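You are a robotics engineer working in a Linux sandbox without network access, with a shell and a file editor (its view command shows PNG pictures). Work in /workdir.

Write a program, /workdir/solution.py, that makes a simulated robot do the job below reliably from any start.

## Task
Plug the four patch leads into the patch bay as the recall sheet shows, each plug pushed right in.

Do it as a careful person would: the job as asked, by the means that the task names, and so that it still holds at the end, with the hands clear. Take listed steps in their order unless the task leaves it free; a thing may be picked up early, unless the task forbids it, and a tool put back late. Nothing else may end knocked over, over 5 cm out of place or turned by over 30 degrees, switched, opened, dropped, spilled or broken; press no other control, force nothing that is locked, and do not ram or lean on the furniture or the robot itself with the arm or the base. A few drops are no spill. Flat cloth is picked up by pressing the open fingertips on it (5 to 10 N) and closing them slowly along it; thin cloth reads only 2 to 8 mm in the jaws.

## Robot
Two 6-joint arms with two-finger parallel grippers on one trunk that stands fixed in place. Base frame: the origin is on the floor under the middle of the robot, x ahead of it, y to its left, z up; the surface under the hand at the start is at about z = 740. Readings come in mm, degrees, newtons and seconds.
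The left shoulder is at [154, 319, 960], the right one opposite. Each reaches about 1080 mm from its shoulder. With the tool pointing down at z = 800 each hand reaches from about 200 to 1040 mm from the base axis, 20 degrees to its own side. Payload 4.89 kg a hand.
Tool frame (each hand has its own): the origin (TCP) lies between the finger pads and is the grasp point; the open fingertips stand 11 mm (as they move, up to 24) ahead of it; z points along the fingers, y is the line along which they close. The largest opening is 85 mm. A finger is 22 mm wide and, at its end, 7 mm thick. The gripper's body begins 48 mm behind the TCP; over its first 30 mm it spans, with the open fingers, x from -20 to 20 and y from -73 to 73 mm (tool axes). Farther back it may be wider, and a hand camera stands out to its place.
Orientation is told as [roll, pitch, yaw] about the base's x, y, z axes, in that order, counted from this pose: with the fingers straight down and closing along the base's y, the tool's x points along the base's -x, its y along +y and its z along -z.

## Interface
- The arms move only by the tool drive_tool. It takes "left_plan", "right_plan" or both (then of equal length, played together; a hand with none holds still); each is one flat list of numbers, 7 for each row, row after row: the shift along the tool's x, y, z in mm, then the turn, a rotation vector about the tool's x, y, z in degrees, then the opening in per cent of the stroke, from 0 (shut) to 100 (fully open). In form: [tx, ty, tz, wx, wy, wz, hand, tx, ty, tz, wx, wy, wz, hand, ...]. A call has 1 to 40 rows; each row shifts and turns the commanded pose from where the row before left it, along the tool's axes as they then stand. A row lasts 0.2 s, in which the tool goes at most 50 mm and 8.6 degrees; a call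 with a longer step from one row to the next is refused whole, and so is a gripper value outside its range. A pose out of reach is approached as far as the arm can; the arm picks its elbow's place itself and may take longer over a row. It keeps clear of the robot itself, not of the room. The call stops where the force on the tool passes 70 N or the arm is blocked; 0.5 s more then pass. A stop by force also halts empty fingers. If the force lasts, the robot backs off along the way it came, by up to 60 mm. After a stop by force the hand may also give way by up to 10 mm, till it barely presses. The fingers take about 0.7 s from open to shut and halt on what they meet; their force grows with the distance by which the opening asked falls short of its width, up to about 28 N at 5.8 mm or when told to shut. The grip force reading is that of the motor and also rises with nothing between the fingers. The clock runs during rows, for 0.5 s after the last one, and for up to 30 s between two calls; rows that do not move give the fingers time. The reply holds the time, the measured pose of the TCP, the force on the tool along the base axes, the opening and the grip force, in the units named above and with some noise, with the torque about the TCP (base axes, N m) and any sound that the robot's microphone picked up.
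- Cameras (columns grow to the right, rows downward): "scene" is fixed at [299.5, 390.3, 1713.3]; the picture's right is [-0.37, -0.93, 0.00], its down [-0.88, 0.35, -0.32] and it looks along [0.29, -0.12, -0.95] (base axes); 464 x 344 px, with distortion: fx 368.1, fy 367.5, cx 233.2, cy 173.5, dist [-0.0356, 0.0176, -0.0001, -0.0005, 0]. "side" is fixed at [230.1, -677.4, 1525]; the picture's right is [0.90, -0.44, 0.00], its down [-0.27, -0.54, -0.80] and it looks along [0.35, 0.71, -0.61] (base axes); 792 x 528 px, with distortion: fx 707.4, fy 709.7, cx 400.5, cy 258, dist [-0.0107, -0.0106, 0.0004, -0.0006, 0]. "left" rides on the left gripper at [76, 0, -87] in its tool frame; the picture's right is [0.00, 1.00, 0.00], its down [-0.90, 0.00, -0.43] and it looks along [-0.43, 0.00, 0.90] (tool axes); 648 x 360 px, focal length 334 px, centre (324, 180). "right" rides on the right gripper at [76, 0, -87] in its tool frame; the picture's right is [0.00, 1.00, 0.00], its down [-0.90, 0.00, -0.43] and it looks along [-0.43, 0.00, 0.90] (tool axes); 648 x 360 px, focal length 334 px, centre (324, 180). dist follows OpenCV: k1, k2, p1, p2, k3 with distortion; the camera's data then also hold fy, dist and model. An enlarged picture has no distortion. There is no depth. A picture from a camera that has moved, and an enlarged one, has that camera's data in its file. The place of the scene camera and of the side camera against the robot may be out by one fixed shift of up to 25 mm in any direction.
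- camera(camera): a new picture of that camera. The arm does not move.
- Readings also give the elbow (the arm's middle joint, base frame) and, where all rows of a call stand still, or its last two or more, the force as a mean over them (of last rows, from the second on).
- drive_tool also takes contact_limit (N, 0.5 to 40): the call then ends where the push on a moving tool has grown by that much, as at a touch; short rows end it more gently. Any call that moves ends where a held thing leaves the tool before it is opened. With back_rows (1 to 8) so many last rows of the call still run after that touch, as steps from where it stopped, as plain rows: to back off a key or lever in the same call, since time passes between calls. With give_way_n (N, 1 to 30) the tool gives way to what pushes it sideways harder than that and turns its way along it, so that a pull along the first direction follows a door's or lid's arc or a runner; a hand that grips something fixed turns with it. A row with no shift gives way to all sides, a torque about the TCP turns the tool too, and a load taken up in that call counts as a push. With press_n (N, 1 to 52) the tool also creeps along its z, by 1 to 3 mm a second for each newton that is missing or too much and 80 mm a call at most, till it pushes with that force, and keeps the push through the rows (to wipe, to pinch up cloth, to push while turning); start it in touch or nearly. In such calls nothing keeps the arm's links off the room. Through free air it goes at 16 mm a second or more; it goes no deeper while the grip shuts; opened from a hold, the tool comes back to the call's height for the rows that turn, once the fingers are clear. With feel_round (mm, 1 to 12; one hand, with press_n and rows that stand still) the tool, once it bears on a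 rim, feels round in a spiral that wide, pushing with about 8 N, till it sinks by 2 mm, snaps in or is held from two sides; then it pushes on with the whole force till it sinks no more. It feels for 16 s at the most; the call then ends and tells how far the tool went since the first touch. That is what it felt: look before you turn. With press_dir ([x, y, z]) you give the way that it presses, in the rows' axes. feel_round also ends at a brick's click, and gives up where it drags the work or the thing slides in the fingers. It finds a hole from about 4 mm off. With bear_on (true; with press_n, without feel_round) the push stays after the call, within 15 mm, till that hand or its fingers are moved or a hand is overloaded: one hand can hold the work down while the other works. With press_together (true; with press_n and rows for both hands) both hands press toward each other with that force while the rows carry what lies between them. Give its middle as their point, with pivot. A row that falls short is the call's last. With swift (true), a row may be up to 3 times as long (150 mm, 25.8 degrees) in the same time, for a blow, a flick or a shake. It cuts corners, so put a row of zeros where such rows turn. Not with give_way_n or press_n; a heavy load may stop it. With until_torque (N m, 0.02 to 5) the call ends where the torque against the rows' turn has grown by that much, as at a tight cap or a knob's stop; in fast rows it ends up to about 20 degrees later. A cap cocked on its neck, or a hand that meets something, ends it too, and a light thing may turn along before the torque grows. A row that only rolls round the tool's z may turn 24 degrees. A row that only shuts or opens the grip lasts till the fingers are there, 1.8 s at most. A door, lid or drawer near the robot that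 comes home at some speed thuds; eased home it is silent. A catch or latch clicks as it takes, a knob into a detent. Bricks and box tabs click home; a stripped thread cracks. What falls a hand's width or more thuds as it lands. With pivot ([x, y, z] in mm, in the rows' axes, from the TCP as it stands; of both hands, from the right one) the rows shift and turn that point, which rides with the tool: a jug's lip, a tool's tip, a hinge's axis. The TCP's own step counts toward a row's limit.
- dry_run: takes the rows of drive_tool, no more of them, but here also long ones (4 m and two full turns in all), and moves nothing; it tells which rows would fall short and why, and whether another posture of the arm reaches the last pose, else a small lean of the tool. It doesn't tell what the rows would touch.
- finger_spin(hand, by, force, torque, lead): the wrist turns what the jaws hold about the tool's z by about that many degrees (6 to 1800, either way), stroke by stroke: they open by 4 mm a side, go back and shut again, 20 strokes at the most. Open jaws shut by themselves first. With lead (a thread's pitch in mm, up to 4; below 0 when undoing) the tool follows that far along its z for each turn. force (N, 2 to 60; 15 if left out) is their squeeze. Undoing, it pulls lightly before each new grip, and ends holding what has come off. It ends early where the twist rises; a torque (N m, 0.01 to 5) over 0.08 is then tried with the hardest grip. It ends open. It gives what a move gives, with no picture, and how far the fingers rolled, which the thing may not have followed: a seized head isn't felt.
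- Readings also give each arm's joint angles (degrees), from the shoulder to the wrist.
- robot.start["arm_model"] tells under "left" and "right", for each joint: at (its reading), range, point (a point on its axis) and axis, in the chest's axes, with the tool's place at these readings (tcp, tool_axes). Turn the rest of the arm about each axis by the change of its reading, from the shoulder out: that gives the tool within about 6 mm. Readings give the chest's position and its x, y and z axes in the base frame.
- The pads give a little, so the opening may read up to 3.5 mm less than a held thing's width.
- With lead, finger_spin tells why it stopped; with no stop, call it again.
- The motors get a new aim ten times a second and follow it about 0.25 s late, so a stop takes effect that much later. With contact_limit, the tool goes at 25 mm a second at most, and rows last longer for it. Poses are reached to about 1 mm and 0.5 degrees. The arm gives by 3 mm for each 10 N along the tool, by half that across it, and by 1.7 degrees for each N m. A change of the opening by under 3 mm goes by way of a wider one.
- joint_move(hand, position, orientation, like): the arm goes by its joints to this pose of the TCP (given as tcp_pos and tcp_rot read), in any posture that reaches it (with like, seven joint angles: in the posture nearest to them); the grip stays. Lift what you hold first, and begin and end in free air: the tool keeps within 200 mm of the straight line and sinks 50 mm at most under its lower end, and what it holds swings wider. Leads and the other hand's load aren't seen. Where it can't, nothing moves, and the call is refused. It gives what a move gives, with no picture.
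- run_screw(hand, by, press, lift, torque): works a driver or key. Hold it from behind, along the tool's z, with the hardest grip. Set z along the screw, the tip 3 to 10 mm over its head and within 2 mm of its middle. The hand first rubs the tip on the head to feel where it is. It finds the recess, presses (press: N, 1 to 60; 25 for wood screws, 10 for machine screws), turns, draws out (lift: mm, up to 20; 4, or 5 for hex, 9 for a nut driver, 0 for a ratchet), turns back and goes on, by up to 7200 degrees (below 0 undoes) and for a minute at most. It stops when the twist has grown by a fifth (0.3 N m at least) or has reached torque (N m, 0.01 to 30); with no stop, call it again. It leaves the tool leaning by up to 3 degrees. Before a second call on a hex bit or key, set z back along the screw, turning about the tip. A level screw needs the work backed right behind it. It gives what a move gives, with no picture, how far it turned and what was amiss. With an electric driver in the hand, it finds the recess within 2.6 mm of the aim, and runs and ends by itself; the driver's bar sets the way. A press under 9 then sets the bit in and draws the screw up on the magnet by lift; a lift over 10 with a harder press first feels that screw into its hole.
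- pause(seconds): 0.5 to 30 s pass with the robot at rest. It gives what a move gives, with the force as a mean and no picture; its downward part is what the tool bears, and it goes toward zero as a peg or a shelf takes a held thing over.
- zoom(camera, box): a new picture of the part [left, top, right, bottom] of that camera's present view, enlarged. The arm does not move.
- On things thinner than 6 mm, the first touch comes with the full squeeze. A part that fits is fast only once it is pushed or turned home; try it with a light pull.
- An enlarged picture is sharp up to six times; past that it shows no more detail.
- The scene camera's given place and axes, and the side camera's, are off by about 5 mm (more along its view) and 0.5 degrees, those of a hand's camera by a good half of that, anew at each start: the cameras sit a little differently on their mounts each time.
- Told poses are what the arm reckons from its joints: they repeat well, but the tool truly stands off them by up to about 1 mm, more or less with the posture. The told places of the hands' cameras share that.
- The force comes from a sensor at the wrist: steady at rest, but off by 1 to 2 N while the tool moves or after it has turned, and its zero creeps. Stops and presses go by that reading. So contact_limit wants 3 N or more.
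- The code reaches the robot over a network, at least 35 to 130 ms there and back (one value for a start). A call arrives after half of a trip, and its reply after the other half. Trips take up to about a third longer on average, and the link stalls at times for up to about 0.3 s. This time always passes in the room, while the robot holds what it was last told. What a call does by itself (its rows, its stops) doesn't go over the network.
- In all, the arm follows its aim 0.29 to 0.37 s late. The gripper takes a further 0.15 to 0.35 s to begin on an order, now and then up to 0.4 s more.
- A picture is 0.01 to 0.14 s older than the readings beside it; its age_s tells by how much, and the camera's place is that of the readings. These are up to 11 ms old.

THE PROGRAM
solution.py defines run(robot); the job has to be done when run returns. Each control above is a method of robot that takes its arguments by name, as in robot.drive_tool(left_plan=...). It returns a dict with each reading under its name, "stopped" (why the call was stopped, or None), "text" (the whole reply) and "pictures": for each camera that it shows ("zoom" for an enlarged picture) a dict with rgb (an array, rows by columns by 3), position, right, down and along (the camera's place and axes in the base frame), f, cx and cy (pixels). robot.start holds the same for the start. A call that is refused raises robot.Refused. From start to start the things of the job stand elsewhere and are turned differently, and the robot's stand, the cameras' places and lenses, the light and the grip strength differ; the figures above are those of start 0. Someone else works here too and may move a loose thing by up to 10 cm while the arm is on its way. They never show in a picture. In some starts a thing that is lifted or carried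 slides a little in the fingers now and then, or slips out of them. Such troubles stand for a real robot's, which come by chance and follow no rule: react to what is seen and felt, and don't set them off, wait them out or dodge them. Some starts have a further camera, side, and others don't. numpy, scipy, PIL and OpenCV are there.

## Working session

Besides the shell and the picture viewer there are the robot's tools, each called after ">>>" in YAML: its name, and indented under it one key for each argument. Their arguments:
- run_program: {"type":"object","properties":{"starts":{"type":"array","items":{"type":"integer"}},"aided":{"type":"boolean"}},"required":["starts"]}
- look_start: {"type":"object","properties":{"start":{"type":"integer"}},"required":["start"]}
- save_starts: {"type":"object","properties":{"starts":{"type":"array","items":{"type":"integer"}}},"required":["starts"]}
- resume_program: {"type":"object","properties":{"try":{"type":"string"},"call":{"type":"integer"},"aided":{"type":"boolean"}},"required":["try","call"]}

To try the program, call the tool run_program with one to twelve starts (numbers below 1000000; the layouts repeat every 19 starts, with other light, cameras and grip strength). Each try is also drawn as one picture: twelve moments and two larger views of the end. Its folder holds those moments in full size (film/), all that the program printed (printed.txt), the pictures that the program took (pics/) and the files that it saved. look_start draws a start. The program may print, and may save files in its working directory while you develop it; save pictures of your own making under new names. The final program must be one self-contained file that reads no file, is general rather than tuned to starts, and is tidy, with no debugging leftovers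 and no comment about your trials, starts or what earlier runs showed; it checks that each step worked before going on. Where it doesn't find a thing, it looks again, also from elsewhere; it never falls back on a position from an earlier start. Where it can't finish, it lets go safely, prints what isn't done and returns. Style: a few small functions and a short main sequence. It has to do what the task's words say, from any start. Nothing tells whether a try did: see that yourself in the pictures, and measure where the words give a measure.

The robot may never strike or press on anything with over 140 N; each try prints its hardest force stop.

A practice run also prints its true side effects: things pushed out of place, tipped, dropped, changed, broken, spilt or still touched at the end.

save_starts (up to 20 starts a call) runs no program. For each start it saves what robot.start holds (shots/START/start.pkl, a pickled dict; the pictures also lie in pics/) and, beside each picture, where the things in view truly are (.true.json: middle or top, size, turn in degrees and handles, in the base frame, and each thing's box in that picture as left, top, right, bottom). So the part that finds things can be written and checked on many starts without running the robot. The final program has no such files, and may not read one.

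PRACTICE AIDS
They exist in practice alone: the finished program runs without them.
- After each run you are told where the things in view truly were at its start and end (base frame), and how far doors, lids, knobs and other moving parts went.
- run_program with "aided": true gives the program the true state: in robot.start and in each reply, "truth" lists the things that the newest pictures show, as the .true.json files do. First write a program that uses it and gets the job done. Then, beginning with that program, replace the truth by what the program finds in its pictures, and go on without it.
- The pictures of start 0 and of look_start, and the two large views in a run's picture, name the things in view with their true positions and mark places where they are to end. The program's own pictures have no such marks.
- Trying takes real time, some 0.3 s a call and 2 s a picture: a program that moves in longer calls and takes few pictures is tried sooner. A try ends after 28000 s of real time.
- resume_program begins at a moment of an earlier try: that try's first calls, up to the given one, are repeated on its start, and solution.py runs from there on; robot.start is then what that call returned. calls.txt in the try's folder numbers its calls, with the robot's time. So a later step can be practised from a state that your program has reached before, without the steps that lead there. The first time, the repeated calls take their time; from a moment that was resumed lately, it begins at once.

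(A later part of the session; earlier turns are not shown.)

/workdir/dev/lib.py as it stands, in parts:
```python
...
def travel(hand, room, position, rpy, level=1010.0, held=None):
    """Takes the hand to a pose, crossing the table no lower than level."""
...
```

>>> run_program:
  starts: [2,9,13]
  aided: true

```text
start 2: the program ran to its end; ended at 343 s after 194 calls; force stops 0; side effects: none; picture: runs/009_start2/film.png
truly, at the start (base frame, mm): red patch lead middle [880.0, 326.0, 744.0]; red plug middle [783.0, 277.0, 747.0], turned -105.0 degrees; red plug middle [775.0, 324.0, 747.0], turned 110.0 degrees; yellow patch lead middle [739.0, 359.0, 744.0]; yellow plug middle [621.0, 358.0, 747.0], turned -117.0 degrees; yellow plug middle [638.0, 403.0, 747.0], turned 77.0 degrees; blue patch lead middle [663.0, 183.0, 744.0]; blue plug middle [688.0, 71.0, 747.0], turned -130.0 degrees; blue plug middle [639.0, 71.0, 747.0], turned -48.0 degrees; green patch lead middle [572.0, 169.0, 744.0]; green plug middle [602.0, 58.0, 747.0], turned -44.0 degrees; green plug middle [554.0, 55.0, 747.0], turned -44.0 degrees; thumb nut middle [575.0, -100.0, 747.0], turned 90.0 degrees; slider cap middle [640.0, -100.0, 747.0], turned -90.0 degrees; knob middle [575.0, -155.0, 748.0], turned -90.0 degrees; thumb nut middle [640.0, -155.0, 747.0], turned 90.0 degrees
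truly, at the end (base frame, mm): red patch lead middle [781.0, 197.0, 888.0]; red plug middle [798.0, 198.0, 796.0], turned 15.0 degrees; red plug middle [758.0, 156.0, 796.0], turned 12.0 degrees; yellow patch lead middle [774.0, 113.0, 895.0]; yellow plug middle [802.0, 161.0, 796.0], turned -22.0 degrees; yellow plug middle [771.0, 46.0, 796.0], turned 1.0 degrees; blue patch lead middle [803.0, 114.0, 903.0]; blue plug middle [763.0, 119.0, 796.0], turned 24.0 degrees; blue plug middle [806.0, 124.0, 796.0], turned 8.0 degrees; green patch lead middle [794.0, 112.0, 898.0]; green plug middle [815.0, 51.0, 796.0], turned 9.0 degrees; green plug middle [754.0, 192.0, 796.0], turned -17.0 degrees; power board middle [635.0, -365.0, 747.0], turned -88.0 degrees; thumb nut middle [575.0, -210.0, 747.0], turned 90.0 degrees; patch bay middle [784.0, 122.0, 766.0], turned -83.0 degrees
['AMP', 'BASS', 'CH 1', 'CH 3', 'COMP', 'ECHO', 'KEYS', 'MIC']

start 9: the program ran to its end; ended at 376 s after 202 calls; force stops 0; side effects: none; picture: runs/009_start9/film.png
truly, at the start (base frame, mm): red patch lead middle [840.0, 335.0, 744.0]; red plug middle [728.0, 309.0, 747.0], turned -110.0 degrees; red plug middle [727.0, 356.0, 747.0], turned -154.0 degrees; yellow patch lead middle [921.0, 448.0, 744.0]; yellow plug middle [806.0, 437.0, 747.0], turned -124.0 degrees; yellow plug middle [812.0, 484.0, 747.0], turned 98.0 degrees; blue patch lead middle [686.0, 254.0, 744.0]; blue plug middle [740.0, 153.0, 747.0], turned -95.0 degrees; blue plug middle [695.0, 139.0, 747.0], turned -160.0 degrees; green patch lead middle [673.0, 130.0, 744.0]; green plug middle [708.0, 18.0, 747.0], turned -22.0 degrees; green plug middle [661.0, 30.0, 747.0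], turned -174.0 degrees; thumb nut middle [625.0, -100.0, 747.0], turned 90.0 degrees; knob middle [625.0, -155.0, 748.0], turned -90.0 degrees; slider cap middle [690.0, -100.0, 747.0], turned -90.0 degrees; thumb nut middle [690.0, -155.0, 747.0], turned 90.0 degrees
truly, at the end (base frame, mm): red patch lead middle [871.0, 183.0, 896.0]; red plug middle [827.0, 177.0, 796.0], turned 92.0 degrees; red plug middle [866.0, 219.0, 796.0], turned 5.0 degrees; yellow patch lead middle [849.0, 126.0, 897.0]; yellow plug middle [871.0, 182.0, 796.0], turned -39.0 degrees; yellow plug middle [841.0, 67.0, 796.0], turned -40.0 degrees; blue patch lead middle [873.0, 153.0, 903.0]; blue plug middle [832.0, 140.0, 796.0], turned 31.0 degrees; blue plug middle [875.0, 146.0, 796.0], turned 12.0 degrees; green patch lead middle [851.0, 134.0, 875.0]; green plug middle [885.0, 72.0, 796.0], turned 8.0 degrees; green plug middle [823.0, 213.0, 796.0], turned -172.0 degrees; patch bay middle [854.0, 143.0, 766.0], turned -83.0 degrees
['AMP', 'BASS', 'CH 1', 'CH 3', 'COMP', 'ECHO', 'KEYS', 'MIC']

start 13: the program ran to its end; ended at 583 s after 279 calls; force stops 0; side effects: pb red lead is still touched; picture: runs/009_start13/film.png
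truly, at the start (base frame, mm): red patch lead middle [908.0, 314.0, 744.0]; red plug middle [795.0, 289.0, 747.0], turned -115.0 degrees; red plug middle [795.0, 337.0, 747.0], turned -130.0 degrees; yellow patch lead middle [834.0, 513.0, 744.0]; yellow plug middle [728.0, 467.0, 747.0], turned -106.0 degrees; yellow plug middle [718.0, 514.0, 747.0], turned 116.0 degrees; blue patch lead middle [707.0, 180.0, 744.0]; blue plug middle [728.0, 67.0, 747.0], turned -129.0 degrees; blue plug middle [680.0, 68.0, 747.0], turned -176.0 degrees; green patch lead middle [653.0, 90.0, 744.0]; green plug middle [660.0, -28.0, 747.0], turned -23.0 degrees; green plug middle [615.0, -13.0, 747.0], turned -59.0 degrees; thumb nut middle [625.0, -100.0, 747.0], turned 90.0 degrees; knob middle [625.0, -155.0, 748.0], turned -90.0 degrees; slider cap middle [690.0, -100.0, 747.0], turned -90.0 degrees; thumb nut middle [690.0, -155.0, 747.0], turned 90.0 degrees
truly, at the end (base frame, mm): red patch lead middle [787.0, 120.0, 854.0]; red plug middle [752.0, 98.0, 771.0], turned -137.0 degrees; red plug middle [781.0, 184.0, 870.0], turned -3.0 degrees; yellow patch lead middle [822.0, 177.0, 865.0]; yellow plug middle [756.0, 210.0, 796.0], turned -8.0 degrees; yellow plug middle [814.0, 106.0, 796.0], turned 19.0 degrees; blue patch lead middle [758.0, 138.0, 788.0]; blue plug middle [850.0, 25.0, 747.0], turned -133.0 degrees; blue plug middle [784.0, 187.0, 796.0], turned 60.0 degrees; green patch lead middle [797.0, 139.0, 815.0]; green plug middle [743.0, 76.0, 762.0], turned 13.0 degrees; green plug middle [842.0, 140.0, 796.0], turned 56.0 degrees; patch bay middle [771.0, 170.0, 766.0], turned -39.0 degrees; slider cap middle [690.0, -100.0, 747.0], turned -90.0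 degrees; oscillator module middle [820.0, -100.0, 763.0], turned -90.0 degrees; thumb nut middle [625.0, -100.0, 747.0], turned 90.0 degrees
['AMP', 'BASS', 'CH 3', 'KEYS', 'MIC']
```

```bash
cd /workdir; cat > dev/sum.sh <<'E'
for d in "$@"; do echo "== $d"; grep 'JOB\|TROUBLE\|pressed\|^insert\|lay down\|travel.* -\|leaves\|left the' $d/log.txt | cut -c1-${W:-130}; done
E
sh dev/sum.sh runs/009_*
```

```text
== runs/009_start13
JOB KEYS <blue [680.2  76.5 747. ] [  -3. -100.    0.] q1.00> (45, 0, 0, 6.3) True
insert KEYS back [-96.6 -25.9  -0. ] 0.0
pressed [-1.5 -0.7 -1.6] True true <blue [-2.4 -0.  21.9] [71.  0. 71.] q-1.00>
JOB AMP <green [753.1 110.3 763.1] [-72. -51. -48.] q1.00> (45, 0, 0, 8.5) True
insert AMP back [-96.6 -25.9  -0. ] 0.0
pressed [-2.4 -0.6 -1. ] True true <green [-0.2  0.  21.1] [71. -0. 71.] q-1.00>
JOB BASS <yellow [736.4 468.5 747. ] [-98. -18.   0.] q1.00> (210, 30, 0, 6.3) False
lay down at <yellow [676.1 226.6 747. ] [-71. -71.   0.] q1.00>
JOB BASS <yellow [673. 227. 747.] [-71. -71.   0.] q1.00> (45, 0, 0, 6.3) True
insert BASS back [-81.9  57.3  -0. ] 0.7462232862856583
pressed [-1.3  1.2 -2.1] True true <yellow [-1.7 -0.  22.7] [71.  0. 71.] q-1.00>
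JOB CH 3 <yellow [857.2 282.  772. ] [-62.  35. -70.] q1.00> (45, 0, 0, 8.5) True
insert CH 3 back [-96.6 -25.9  -0. ] 0.0
pressed [-1.9 -0.4 -0.6] True true <yellow [-0.5  0.  21.4] [71.  0. 71.] q-1.00>
JOB MIC <red [804.5 334.7 747. ] [-100.   -9.    0.] q1.00> (-30, 0, 0, 6.3) False
lay down at <red [706.1 346.6 747. ] [-100.    0.    0.] q1.00>
JOB MIC <red [704.5 345.7 747. ] [-100.   -9.    0.] q1.00> (45, 0, 0, 6.3) True
insert MIC back [-99.6  -8.8  -0. ] 0.28174624266998494
pressed [-2.   0.1 -5.8] False true <red [-2.7 -0.  23.4] [71.  0. 71.] q-1.00>
JOB MIC <red [852.5 277.8 783.3] [ -6.  96. -27.] q1.00> (35, 0, -8, 8.5) True
insert MIC back [-99.6  -8.8  -0. ] 0.26454808763019455
   . 356.6 l [830.7 217.  827.4] [  0.  -55.6   1. ] F [-0.3  4.7 -1.7] w 0.0 19.3 ['press_n', 'press_dir', 'feel_round'] stopped 
pressed [ -2.2   4.9 -20. ] False true <red [10.   0.  32.2] [82.  0. 57.] q-1.00>
JOB MIC <red [835.  263.  776.8] [-36.  48. -80.] q1.00> (45, -15, 8, 8.5) True
insert MIC back [-99.6  -8.8  -0. ] 0.2503161924055568
pressed [-4.1  0.2 18.6] False true <red [-13.1  -0.1   6.6] [79.  1. 61.] q1.00>
JOB COMP <red [835.  212.8 804.5] [   0.    3. -100.] q1.00> (45, 0, 8, 8.5) True
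insert COMP back [-96.6 -25.9  -0. ] 0.017931592845256368
pressed [ 0.6 -6.4 26.9] False true <red [-0.5 -0.  22.5] [71.  0. 71.] q-1.00>
JOB COMP <red [792.  236.  808.5] [   0.    0. -100.] q1.00> (45, 0, 0, 8.5) True
insert COMP back [-96.6 -25.9  -0. ] 0.7649189628594633
pressed [ 3.  -1.9 25.5] False true <red [-12.3   1.3  17.4] [66.  6. 75.] q1.00>
== runs/009_start2
travel detour -57.7
JOB KEYS <blue [639.   79.5 747. ] [   0. -100.    0.] q1.00> (45, 0, 0, 6.3) True
insert KEYS back [-99.3 -11.8  -0. ] 0.01828511980355014
pressed [-1.8 -0.1 -0.9] True true <blue [-1.7 -0.  23.2] [71. -0. 71.] q-1.00>
JOB CH 1 <blue [711.7  75.7 768.1] [-78.  15. -60.] q1.00> (45, 0, -25, 8.5) True
insert CH 1 back [-99.3 -11.8  -0. ] 0.0008691558816996192
pressed [-1.1  0.  -0.8] True true <blue [-0.2  0.  22.2] [71.  0. 71.] q-1.00>
JOB AMP <green [601.5  66.5 747. ] [   6. -100.    0.] q1.00> (45, 0, 0, 6.3) True
insert AMP back [-99.3 -11.8  -0. ] 0.0
pressed [-1.7 -0.1 -1.6] True true <green [-2.   0.  22.9] [71. -0. 71.] q-1.00>
JOB BASS <yellow [629. 355. 747.] [-94.  35.   0.] q1.00> (45, -15, 0, 6.3) True
insert BASS back [-91.9  39.4  -0. ] 0.4591368277949369
pressed [-0.9  0.4 -1.2] True true <yellow [-2.4 -0.  23.6] [71.  0. 71.] q-1.00>
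JOB CH 3 <yellow [768.3 271.5 764.5] [-74.  41. -53.] q1.00> (35, 0, 0, 8.5) True
insert CH 3 back [-99.3 -11.8  -0. ] 0.0
pressed [-0.8 -0.1 -1. ] True true <yellow [ 1.7 -0.  22.5] [82. -0. 57.] q-1.00>
JOB MIC <red [791.4 278.5 747. ] [-98. -17.   0.] q1.00> (35, 30, 0, 6.3) True
insert MIC back [-99.3 -11.8  -0. ] 0.007240440041418399
pressed [-1.9 -0.3 -0.8] True true <red [-0.3  0.  23.8] [82.  0. 57.] q-1.00>
JOB COMP <red [737.8 281.2 770.6] [-68.  33. -65.] q1.00> (45, 0, -8, 8.5) True
insert COMP back [-99.8   5.6  -0. ] 0.12
pressed [-1.5  0.2 -0.1] True true <red [-0.6 -0.  21.8] [71.  0. 71.] q-1.00>
JOB ECHO <green [712.4  72.2 774.4] [-64. -15. -76.] q1.00> (45, 0, 0, 8.5) True
insert ECHO back [-99.8   5.6  -0. ] 0.12404399733680045
pressed [-1.2  0.3 -0.7] True true <green [-1.  -0.  21.9] [71.  0. 71.] q-1.00>
== runs/009_start9
travel detour -56.0
JOB KEYS <blue [692.5 147.1 747. ] [ 29. -96.   0.] q1.00> (45, 0, 0, 6.3) True
insert KEYS back [-99.2 -12.3  -0. ] 0.0
pressed [-2.1  0.1 -1.5] True true <blue [-1.   0.  23.4] [71. -0. 71.] q-1.00>
JOB CH 1 <blue [783.   99.  768.2] [-70.  35. -62.] q1.00> (45, 0, -25, 8.5) True
insert CH 1 back [-99.2 -12.3  -0. ] 0.0
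pressed [-1.2 -0.1 -1. ] True true <blue [-1.2  0.  21.2] [71.  0. 71.] q-1.00>
JOB AMP <green [710.8  30.3 747. ] [-21. -98.   0.] q1.00> (45, 0, 0, 6.3) True
insert AMP back [-99.2 -12.3  -0. ] 0.0
pressed [-0.6 -0.1 -1.3] True true <green [-2.   0.  23.5] [71.  0. 71.] q-1.00>
JOB BASS <yellow [814.4 436.  747. ] [-99.  12.   0.] q1.00> (35, -30, 0, 6.3) True
insert BASS back [-84.   54.3  -0. ] 1.031203634910828
pressed [-1.3  0.7 -1.9] True true <yellow [ 0.6  0.  24.4] [82.  0. 57.] q-1.00>
JOB CH 3 <yellow [860.8 338.4 765.3] [-56.  65. -50.] q1.00> (45, 0, -25, 8.5) True
insert CH 3 back [-99.2 -12.3  -0. ] 0.0
pressed [-1.   0.4 -0.6] True true <yellow [-0.7 -0.  22.2] [71. -0. 71.] q-1.00>
JOB MIC <red [735.5 356.  747. ] [-100.    0.    0.] q1.00> (45, 0, 0, 6.3) True
insert MIC back [-99.2 -12.3  -0. ] 0.09191739354826539
pressed [-0.9  0.1 -1.5] True true <red [-2.6  0.  23.5] [71.  0. 71.] q-1.00>
JOB COMP <red [768.7 193.8 768.2] [-79.   3. -61.] q1.00> (35, 0, -8, 8.5) True
insert COMP back [-99.2 -12.3  -0. ] 0.0633274663147158
pressed [-2.2  0.6  3.1] False true <red [ 2.4 -0.  21.1] [82. -0. 57.] q-1.00>
JOB ECHO <green [786.4  90.6 766.6] [-51. -66. -54.] q1.00> (45, -15, 45, 8.5) True
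insert ECHO back [-99.9   5.1  -0. ] 0.12
pressed [-2.3  0.3 -0.7] True true <green [ 0.8 -0.  21.5] [71.  0. 71.] q-1.00>
```

```bash
cd /workdir; awk '/JOB MIC/{c++} c==2||c==3' runs/009_start13/log.txt | grep -v 'option\|travel 0\|SURVEY' | cut -c1-300 | sed 's/stopped in row//; s/; the commanded pose is now the measured one//' | head -64
```

```text
JOB MIC <red [704.5 345.7 747. ] [-100.   -9.    0.] q1.00> (45, 0, 0, 6.3) True
   . 267.4 l [719.7 347.1 835.3] [ 0.1 45.   5.3] F [-0.2 -1.9  0.9] w 24.8 0.0 []  
   picture 47
close look <red [704.5 345.7 747. ] [-100.   -9.    0.] q1.00> -> <red [707.7 347.1 747. ] [-100.   -9.   -0.] q0.99> 0.992367 true <red [704.5 345.7 747. ] [-100.   -9.    0.] q1.00>
   . 269.5 l [719.6 346.9 777.7] [ 0.1 45.   5.3] F [-0.6 -1.6  1.6] w 24.8 0.0 []  
   . 271.2 l [719.6 347.  764.8] [ 0.1 45.   4.8] F [-0.2  0.3  0.5] w 24.8 0.2 ['contact_limit']  
   . 272.9 l [719.7 347.  765.1] [ 0.  45.   4.8] F [0.  0.1 0.5] w 14.0 22.7 []  
   . 274.9 l [719.8 347.1 835.2] [ 0.1 45.   4.8] F [ 0.3  0.2 -1. ] w 14.0 23.2 []  
insert MIC back [-99.6  -8.8  -0. ] 0.28174624266998494
   . 278.9 l [735.3 203.6 862.1] [ -0.1 -45.1   5. ] F [ 0.6  2.3 -2.6] w 14.0 23.2 []  
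   . 281.2 l [834.2 212.9 862.4] [ -0.1 -45.    5. ] F [-0.2  1.8 -2.4] w 14.0 23.3 []  
   picture 48
holes {'MIC': array([-0.2, -0.7]), 'DRUM': array([-0.7, -0.8]), 'ECHO': array([-0.2, -1.6]), 'COMP': array([-1.2, -1.6]), 'CH 1': array([-1.2, -1.5]), 'CH 2': array([ 1.1, -0.6])}
   picture 49
in hand: expected <red [-2.3  0.  23.8] [71.  0. 71.] q1.00> seen <red [-2.7  0.  23.4] [71.  0. 71.] q2.94> true <red [-2.3 -0.  23.8] [71. -0. 71.] q-1.00>
   . 282.9 l [834.7 211.8 852.1] [ -0.1 -45.    5.5] F [ 0.4  2.3 -2.5] w 14.0 22.4 []  
   . 288.4 l [833.3 212.2 822.2] [ -1.2 -49.3   5.8] F [1.9 2.2 0. ] w 14.0 23.2 ['press_n', 'press_dir', 'feel_round']  5 (left hand): it sank and bears again, or is held from two sides ['the left tool went since the first touch: [-1.2, 0.1,
   . 291.1 l [832.8 212.2 814.4] [ -1.1 -50.2   5.8] F [-0.6  2.7 15.7] w 14.0 23.3 ['press_n', 'press_dir']  
pressed [-2.   0.1 -5.8] False true <red [-2.7 -0.  23.4] [71.  0. 71.] q-1.00>
   . 293.5 l [832.7 212.2 814.4] [ -1.  -50.2   5.7] F [ 0.6  1.9 -2.4] w 24.8 0.2 []  
   . 295.6 l [751.3 206.2 877.3] [ -1.  -48.8   5.7] F [ 1.3  1.9 -2.6] w 24.8 0.1 []  
   . 297.8 l [807.2 218.1 888.7] [ -0.1 -39.9  -4.9] F [ 0.4  1.4 -2.3] w 24.8 0.1 []  
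   . 301.1 l [845.6 214.2 842.7] [ -0.1 -39.9  -4.9] F [ 0.3 -0.1 -0.1] w 24.8 0.0 ['contact_limit']  
   . 302.6 l [845.6 214.1 842.6] [ -0.1 -39.9  -4.9] F [0.2 0.  0. ] w 13.6 22.6 []  
   . 305.8 l [846.3 214.1 837.4] [ -0.1 -41.1  -4.9] F [-1.1 -0.4 23.6] w 13.6 22.5 ['press_n', 'press_dir']  
   . 308.1 l [845.9 214.2 837.8] [ -0.1 -41.2  -4.9] F [ 0.4 -0.4 -0.3] w 24.8 0.1 []  
   . 310.3 l [775.4 220.3 907.6] [ -0.4 -40.1  -4.7] F [ 0.4 -0.6 -0.2] w 24.8 0.0 []  
   . 313.2 l [ 560.2  196.5 1085.1] [  0.3 -21.9  -0.2] F [ 0.7 -0.1 -0.3] w 0.0 18.3 []  
   picture 50
   . 315.6 l [ 700.5   41.3 1138.3] [20.   0.  -0.1] F [ 0.9 -0.8  0.6] w 0.0 18.2 []  
   picture 51
   . 318.0 l [ 773.7  206.7 1089.6] [ 0.2 13.8  0. ] F [-0.4 -1.   1.5] w 0.0 18.6 []  
   picture 52
   . 320.1 l [ 702.8  306.5 1153.7] [-0.2  0.2 -0.1] F [-0.1 -1.1  0.6] w 0.0 18.8 []  
   picture 53
JOB MIC <red [852.5 277.8 783.3] [ -6.  96. -27.] q1.00> (35, 0, -8, 8.5) True
   . 327.0 l [840.  287.9 870.6] [  8.2  19.1 -81.5] F [ 1.4 -4.3  0.9] w 24.8 0.0 []  
   picture 54
close look <red [852.5 277.8 783.3] [ -6.  96. -27.] q1.00> -> <red [852.7 276.8 783.9] [ -6.  95. -29.] q1.00> 0.99996024 true <red [852.5 277.8 783.3] [ -6.  96. -27.] q1.00>
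   . 329.0 l [848.4 271.8 815.1] [  8.2  19.  -81.5] F [ 1.2 -4.2  2.2] w 24.8 0.1 []  
   . 330.6 l [850.4 269.1 804.1] [  8.1  18.8 -81.5] F [ 0.9 -1.3  1.4] w 24.8 0.1 ['contact_limit']  
   . 332.1 l [850.1 269.  803.2] [  8.1  18.7 -81.5] F [ 0.9 -1.1  1.1] w 14.0 22.3 []  
   . 334.0 l [840.  286.9 869.5] [  8.1  18.9 -81.5] F [ 1.1 -2.  -3.8] w 14.0 22.4 []  
insert MIC back [-99.6  -8.8  -0. ] 0.26454808763019455
   . 338.4 l [736.5 203.7 861.7] [ -0.5 -55.1   5.6] F [ 2.7  5.7 -3.7] w 14.0 23.0 []  
   . 340.7 l [832.6 212.8 860.9] [  0.6 -54.3   4.7] F [-12.8   8.5   1.1] w 14.0 23.3 []  
   picture 55
holes {}
   picture 56
in hand: expected <red [ 1.3  0.  22.3] [82.  0. 57.] q1.00> seen <red [10.   0.  32.2] [82.  0. 57.] q2.23> true <red [ 1.3  0.  22.3] [82.  0. 57.] q-1.00>
   . 342.3 l [834.  213.4 863.3] [  0.7 -55.2   4.9] F [-6.  10.5 -1.6] w 14.5 23.3 []  
   . 356.6 l [830.7 217.  827.4] [  0.  -55.6   1. ] F [-0.3  4.7 -1.7] w 0.0 19.3 ['press_n', 'press_dir', 'feel_round']  5 (left hand): the held thing left the tool ['the left tool went since the first touch: [-4.6, 4.0, -7.4]']
   . 359.4 l [830.4 216.9 812.3] [ -0.1 -56.8   1.1] F [-3.   5.4 18.4] w 0.0 13.1 ['press_n', 'press_dir']  
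pressed [ -2.2   4.9 -20. ] False true <red [10.   0.  32.2] [82.  0. 57.] q-1.00>
   . 361.9 l [830.3 216.9 812.4] [  0.  -56.9   1.1] F [-0.7  4.4 -0.3] w 24.8 0.0 []  
   . 364.1 l [740.1 215.2 863.5] [  0.1 -55.5   1. ] F [-0.1  4.4 -1.8] w 24.8 0.0 []  
   . 366.6 l [808.8 202.  874.7] [ -0.1 -40.1  15.2] F [-0.4  5.1 -0.4] w 24.8 0.0 []  
   . 369.9 l [846.3 212.1 828.3] [ -0.1 -40.1  15.2] F [-0.6 -0.5 -0.3] w 24.8 0.0 ['contact_limit']  
   . 371.5 l [846.3 212.2 828.3] [ -0.1 -40.1  15.2] F [-0.6 -0.4 -0.5] w 0.0 18.5 []  
   . 374.6 l [845.9 212.3 815.2] [ -0.3 -41.1  15.4] F [-3.2  1.8 23.2] w 0.0 13.2 ['press_n', 'press_dir']  
   . 377.0 l [845.7 212.4 815.4] [ -0.3 -41.1  15.4] F [-0.1  0.7  0.1] w 24.8 0.1 []  
   . 379.1 l [778.  193.5 886.2] [ -0.1 -40.   15.2] F [ 0.3  0.4 -1.3] w 24.8 0.1 []  
   . 382.1 l [ 559.5  196.6 1084.8] [  0.3 -22.   -0.2] F [ 0.2 -1.3 -0.3] w 0.0 18.2 []  
   picture 57
```

```bash
cd /workdir; ls; ls dev runs; wc -l dev/p*.py dev/dbg.py; cat dev/build.sh; cat dev/p0_head.py dev/p1_bay.py
```

```text
dev
pics
runs
shots
solution.py
start0
dev:
base.py
build.sh
data5.py
dbg.py
geo1.py
geo2.py
lib.py
m.png
mont.py
p0_head.py
p1_bay.py
p2_arm.py
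p3_see.py
p4_plan.py
p5_act.py
rd.py
scenes0.png
scenes1.png
sum.sh
t1.py
t2.py
t3.py
t4.py
t5.py
t6.py
t7.py
util.py

runs:
002_start0
003_start0
004_start0
005_start0
005_start1
005_start11
005_start14
005_start16
005_start18
005_start2
005_start3
005_start5
005_start6
005_start7
005_start9
006_start0
007_start1
008_start1
009_start13
009_start2
009_start9
   92 dev/p0_head.py
   74 dev/p1_bay.py
  112 dev/p2_arm.py
  172 dev/p3_see.py
  142 dev/p4_plan.py
  206 dev/p5_act.py
   40 dev/dbg.py
  838 total
cd /workdir/dev; cat p0_head.py p1_bay.py p2_arm.py p3_see.py p4_plan.py p5_act.py dbg.py > lib.py; cp lib.py ../solution.py
"""Plugs four patch leads into the patch bay as the recall sheet shows, with the left hand."""
from itertools import product

import cv2
import numpy as np
from scipy.optimize import least_squares
from scipy.spatial import cKDTree
from scipy.spatial.transform import Rotation

# What the recall sheet says, and the bay's labels (back row, front row; left to right).
SHEET = {"red": ("MIC", "COMP"), "yellow": ("BASS", "CH 3"),
         "blue": ("KEYS", "CH 1"), "green": ("AMP", "ECHO")}
LABELS = ["MIC", "BASS", "KEYS", "DRUM", "AMP", "ECHO", "COMP", "CH 1", "CH 2", "CH 3"]
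ORDER = ["KEYS", "CH 1", "AMP", "BASS", "CH 3", "MIC", "COMP", "ECHO"]

# Sizes in mm. The bay's frame lies in the middle of its panel: x to the back, y to the left.
TABLE_Z = 740.0
BAY_HALF = np.array([56.0, 110.0])
BAY_HEIGHT = 50.0
JACKS = np.array([[x, y, 0.0] for x in (22, -22) for y in (74, 37, 0, -37, -74)])
PIN_LENGTH = 29.0
BODY_LENGTH, BODY_RADIUS = 31.0, 7.0
GRIP_BACK, OPENING, APPROACH, HOVER, LANE = 6.0, 25.0, 70.0, 41.0, 100.0
AZIMUTHS = np.arange(-80, 81, 10.0)
CAMERA = np.array([76.0, 0.0, -87.0])
SHOULDER = np.array([60.0, 420.0, 960.0])
STILL = [0.0] * 6
UP = np.array([0.0, 0.0, 1.0])
TOOL_DOWN = np.diag([-1.0, 1.0, -1.0])


# ---------------------------------------------------------------- geometry

def unit(v):
    return v / np.linalg.norm(v, axis=-1, keepdims=True)


def turn(axis, degrees):
    return Rotation.from_rotvec(np.radians(degrees) * np.asarray(axis, float)).as_matrix()


def tool_axes(rpy):
    return Rotation.from_euler("xyz", rpy, degrees=True).as_matrix() @ TOOL_DOWN


def tool_rpy(axes):
    return Rotation.from_matrix(axes @ TOOL_DOWN).as_euler("xyz", degrees=True)


class Frame:
    """A level frame, given by its origin and its turn about the vertical."""

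    def __init__(self, origin, yaw):
        self.origin, self.yaw, self.axes = np.array(origin, float), float(yaw), turn(UP, yaw)

    def to_base(self, points):
        return self.origin + np.asarray(points, float) @ self.axes.T

    def from_base(self, points):
        return (np.asarray(points, float) - self.origin) @ self.axes

    def grid(self, xs, ys):
        x, y = np.meshgrid(xs, ys, indexing="ij")
        return self.to_base(np.stack([x, y, 0 * x], -1))


class View:
    """A picture with its camera; mount is a correction (shift, turn) in the camera's axes."""

    def __init__(self, picture, mount=np.zeros(6)):
        self.picture, self.rgb = picture, picture["rgb"]
        axes = np.column_stack([picture[k] for k in ("right", "down", "along")])
        self.position = np.asarray(picture["position"], float) + axes @ mount[:3]
        self.axes = axes @ turn(mount[3:], 1.0)
        self.focal = np.array([picture["f"], picture.get("fy", picture["f"])])
        self.centre = np.array([picture["cx"], picture["cy"]]) - 0.5
        self.dist = picture.get("dist", (0.0, 0.0))

    def project(self, points):
        local = (points - self.position) @ self.axes
        flat = local[..., :2] / np.maximum(local[..., 2:], 1.0)
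        r2 = np.minimum((flat ** 2).sum(-1, keepdims=True), 2.0)
        return flat * (1 + self.dist[0] * r2 + self.dist[1] * r2 ** 2) * self.focal + self.centre

    def ray(self, pixels):
        flat = (pixels - self.centre) / self.focal
        return unit(flat @ self.axes[:, :2].T + self.axes[:, 2])

    def sample(self, image, points, outside=0.0):
        """The image's values where a two-dimensional array of points shows."""
        pixels = self.project(points).astype(np.float32)
        return cv2.remap(image, pixels, None, cv2.INTER_LINEAR, borderValue=(outside,) * 3)


# ---------------------------------------------------------------- finding the bay

def bay_pattern(step):
    """The bay from above as two layers: brightness, and blue against red."""
    x, y = np.meshgrid(np.arange(-60, 61, step), np.arange(-114, 115, step), indexing="ij")
    panel = (abs(x) < 54) & (abs(y) < 100)
    strips = (abs(abs(x) - 43.5) < 6.5) & (abs(y) < 94)
    holes = np.hypot(x[..., None] - JACKS[:, 0], y[..., None] - JACKS[:, 1]).min(-1) < 3.6
    layers = [0.3 * panel + 0.6 * strips - 1.0 * holes, 1.0 * (panel & ~strips) + 0.5 * strips]
    return [cv2.GaussianBlur(np.float32(layer), (0, 0), 0.7) for layer in layers]


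def spot_bay(view, centre, reach):
    """The best match of the bay within reach of centre, and how good it is (up to 1)."""
    step = 2.0
    pattern, span = bay_pattern(step), np.arange(-reach - 114, reach + 115, step)
    logs = np.log(view.rgb.astype(np.float32) + 8)
    layers = [logs[..., 1], logs[..., 2] - logs[..., 0]]
    grain = np.float32(np.indices((len(span), len(span))).sum(0) % 2) * 0.06  # blank areas must not match
    best = (None, -1.0)
    for yaw in np.arange(-60, 61, 3):
        frame = Frame([centre[0], centre[1], TABLE_Z + BAY_HEIGHT], yaw)
        grid = frame.grid(span, span)
        score = sum(cv2.matchTemplate(view.sample(a - a.mean(), grid) + grain, b, cv2.TM_CCOEFF_NORMED)
                    for a, b in zip(layers, pattern)) / 2
        i, j = np.unravel_index(score.argmax(), score.shape)
        if score[i, j] > best[1]:
            best = (Frame(frame.to_base([span[i] + 60, span[j] + 114, 0]), yaw), float(score[i, j]))
    return best


def spot_holes(view, bay, reach):
    """Pixels of the free jacks, each sought within reach of where bay puts it."""
    step = 0.25
    span = np.arange(-reach - 6, reach + 6.1, step)
    radius = np.hypot(*np.meshgrid(*[np.arange(-6, 6.1, step)] * 2))
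    disc = cv2.GaussianBlur(np.float32(radius > 3.4), (0, 0), 2.5)
    grey = np.log(view.rgb.astype(np.float32).mean(-1) + 20)
    found = {}
    for k, jack in enumerate(JACKS):
        frame = Frame(bay.to_base(jack), bay.yaw)
        patch = view.sample(grey, frame.grid(span, span), 4.0) - 4.0
        score = cv2.matchTemplate(patch, disc, cv2.TM_CCOEFF_NORMED, mask=np.float32(radius < 6))
        score = np.nan_to_num(score, nan=0, posinf=0, neginf=0)
        i, j = np.unravel_index(score.argmax(), score.shape)
        if score[i, j] > 0.8 and 0 < min(i, j) and max(i, j) < len(score) - 1:
            around = np.maximum(score - score[i, j] + 0.03, 0)
            offset = (np.indices(score.shape) * around).sum((1, 2)) / around.sum() * step - reach
            found[k] = view.project(frame.to_base([*offset, 0]))
    return found


def calibrate(pictures, bay):
    """The bay's pose and the hand camera's mount that explain the jacks in all pictures."""
    seen = []
    for picture in pictures:
        view = View(picture)
        near, score = spot_bay(view, bay.origin, 30)
        if score > 0.45:
            seen.append((picture, spot_holes(view, near, 5)))
    seen = [(p, holes) for p, holes in seen if len(holes) >= 4]
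    if len(seen) < 4:
        return None

    def misfit(x):
        jacks = Frame(x[:3], x[3]).to_base(JACKS)
        errors = [(View(p, x[4:]).project(jacks[list(h)]) - list(h.values())).ravel() for p, h in seen]
        return np.concatenate(errors + [x[4:7] / 10, x[7:] / 0.6])

    fit = least_squares(misfit, [*bay.origin, bay.yaw, 0, 0, 0, 0, 0, 0], loss="soft_l1", f_scale=0.5)
    dbg("calib", np.round(fit.x, 2), [len(h) for _, h in seen], np.median(abs(fit.fun)), np.std(fit.fun))
    return (Frame(fit.x[:3], fit.x[3]), fit.x[4:]) if np.median(abs(fit.fun)) < 1.0 else None
```

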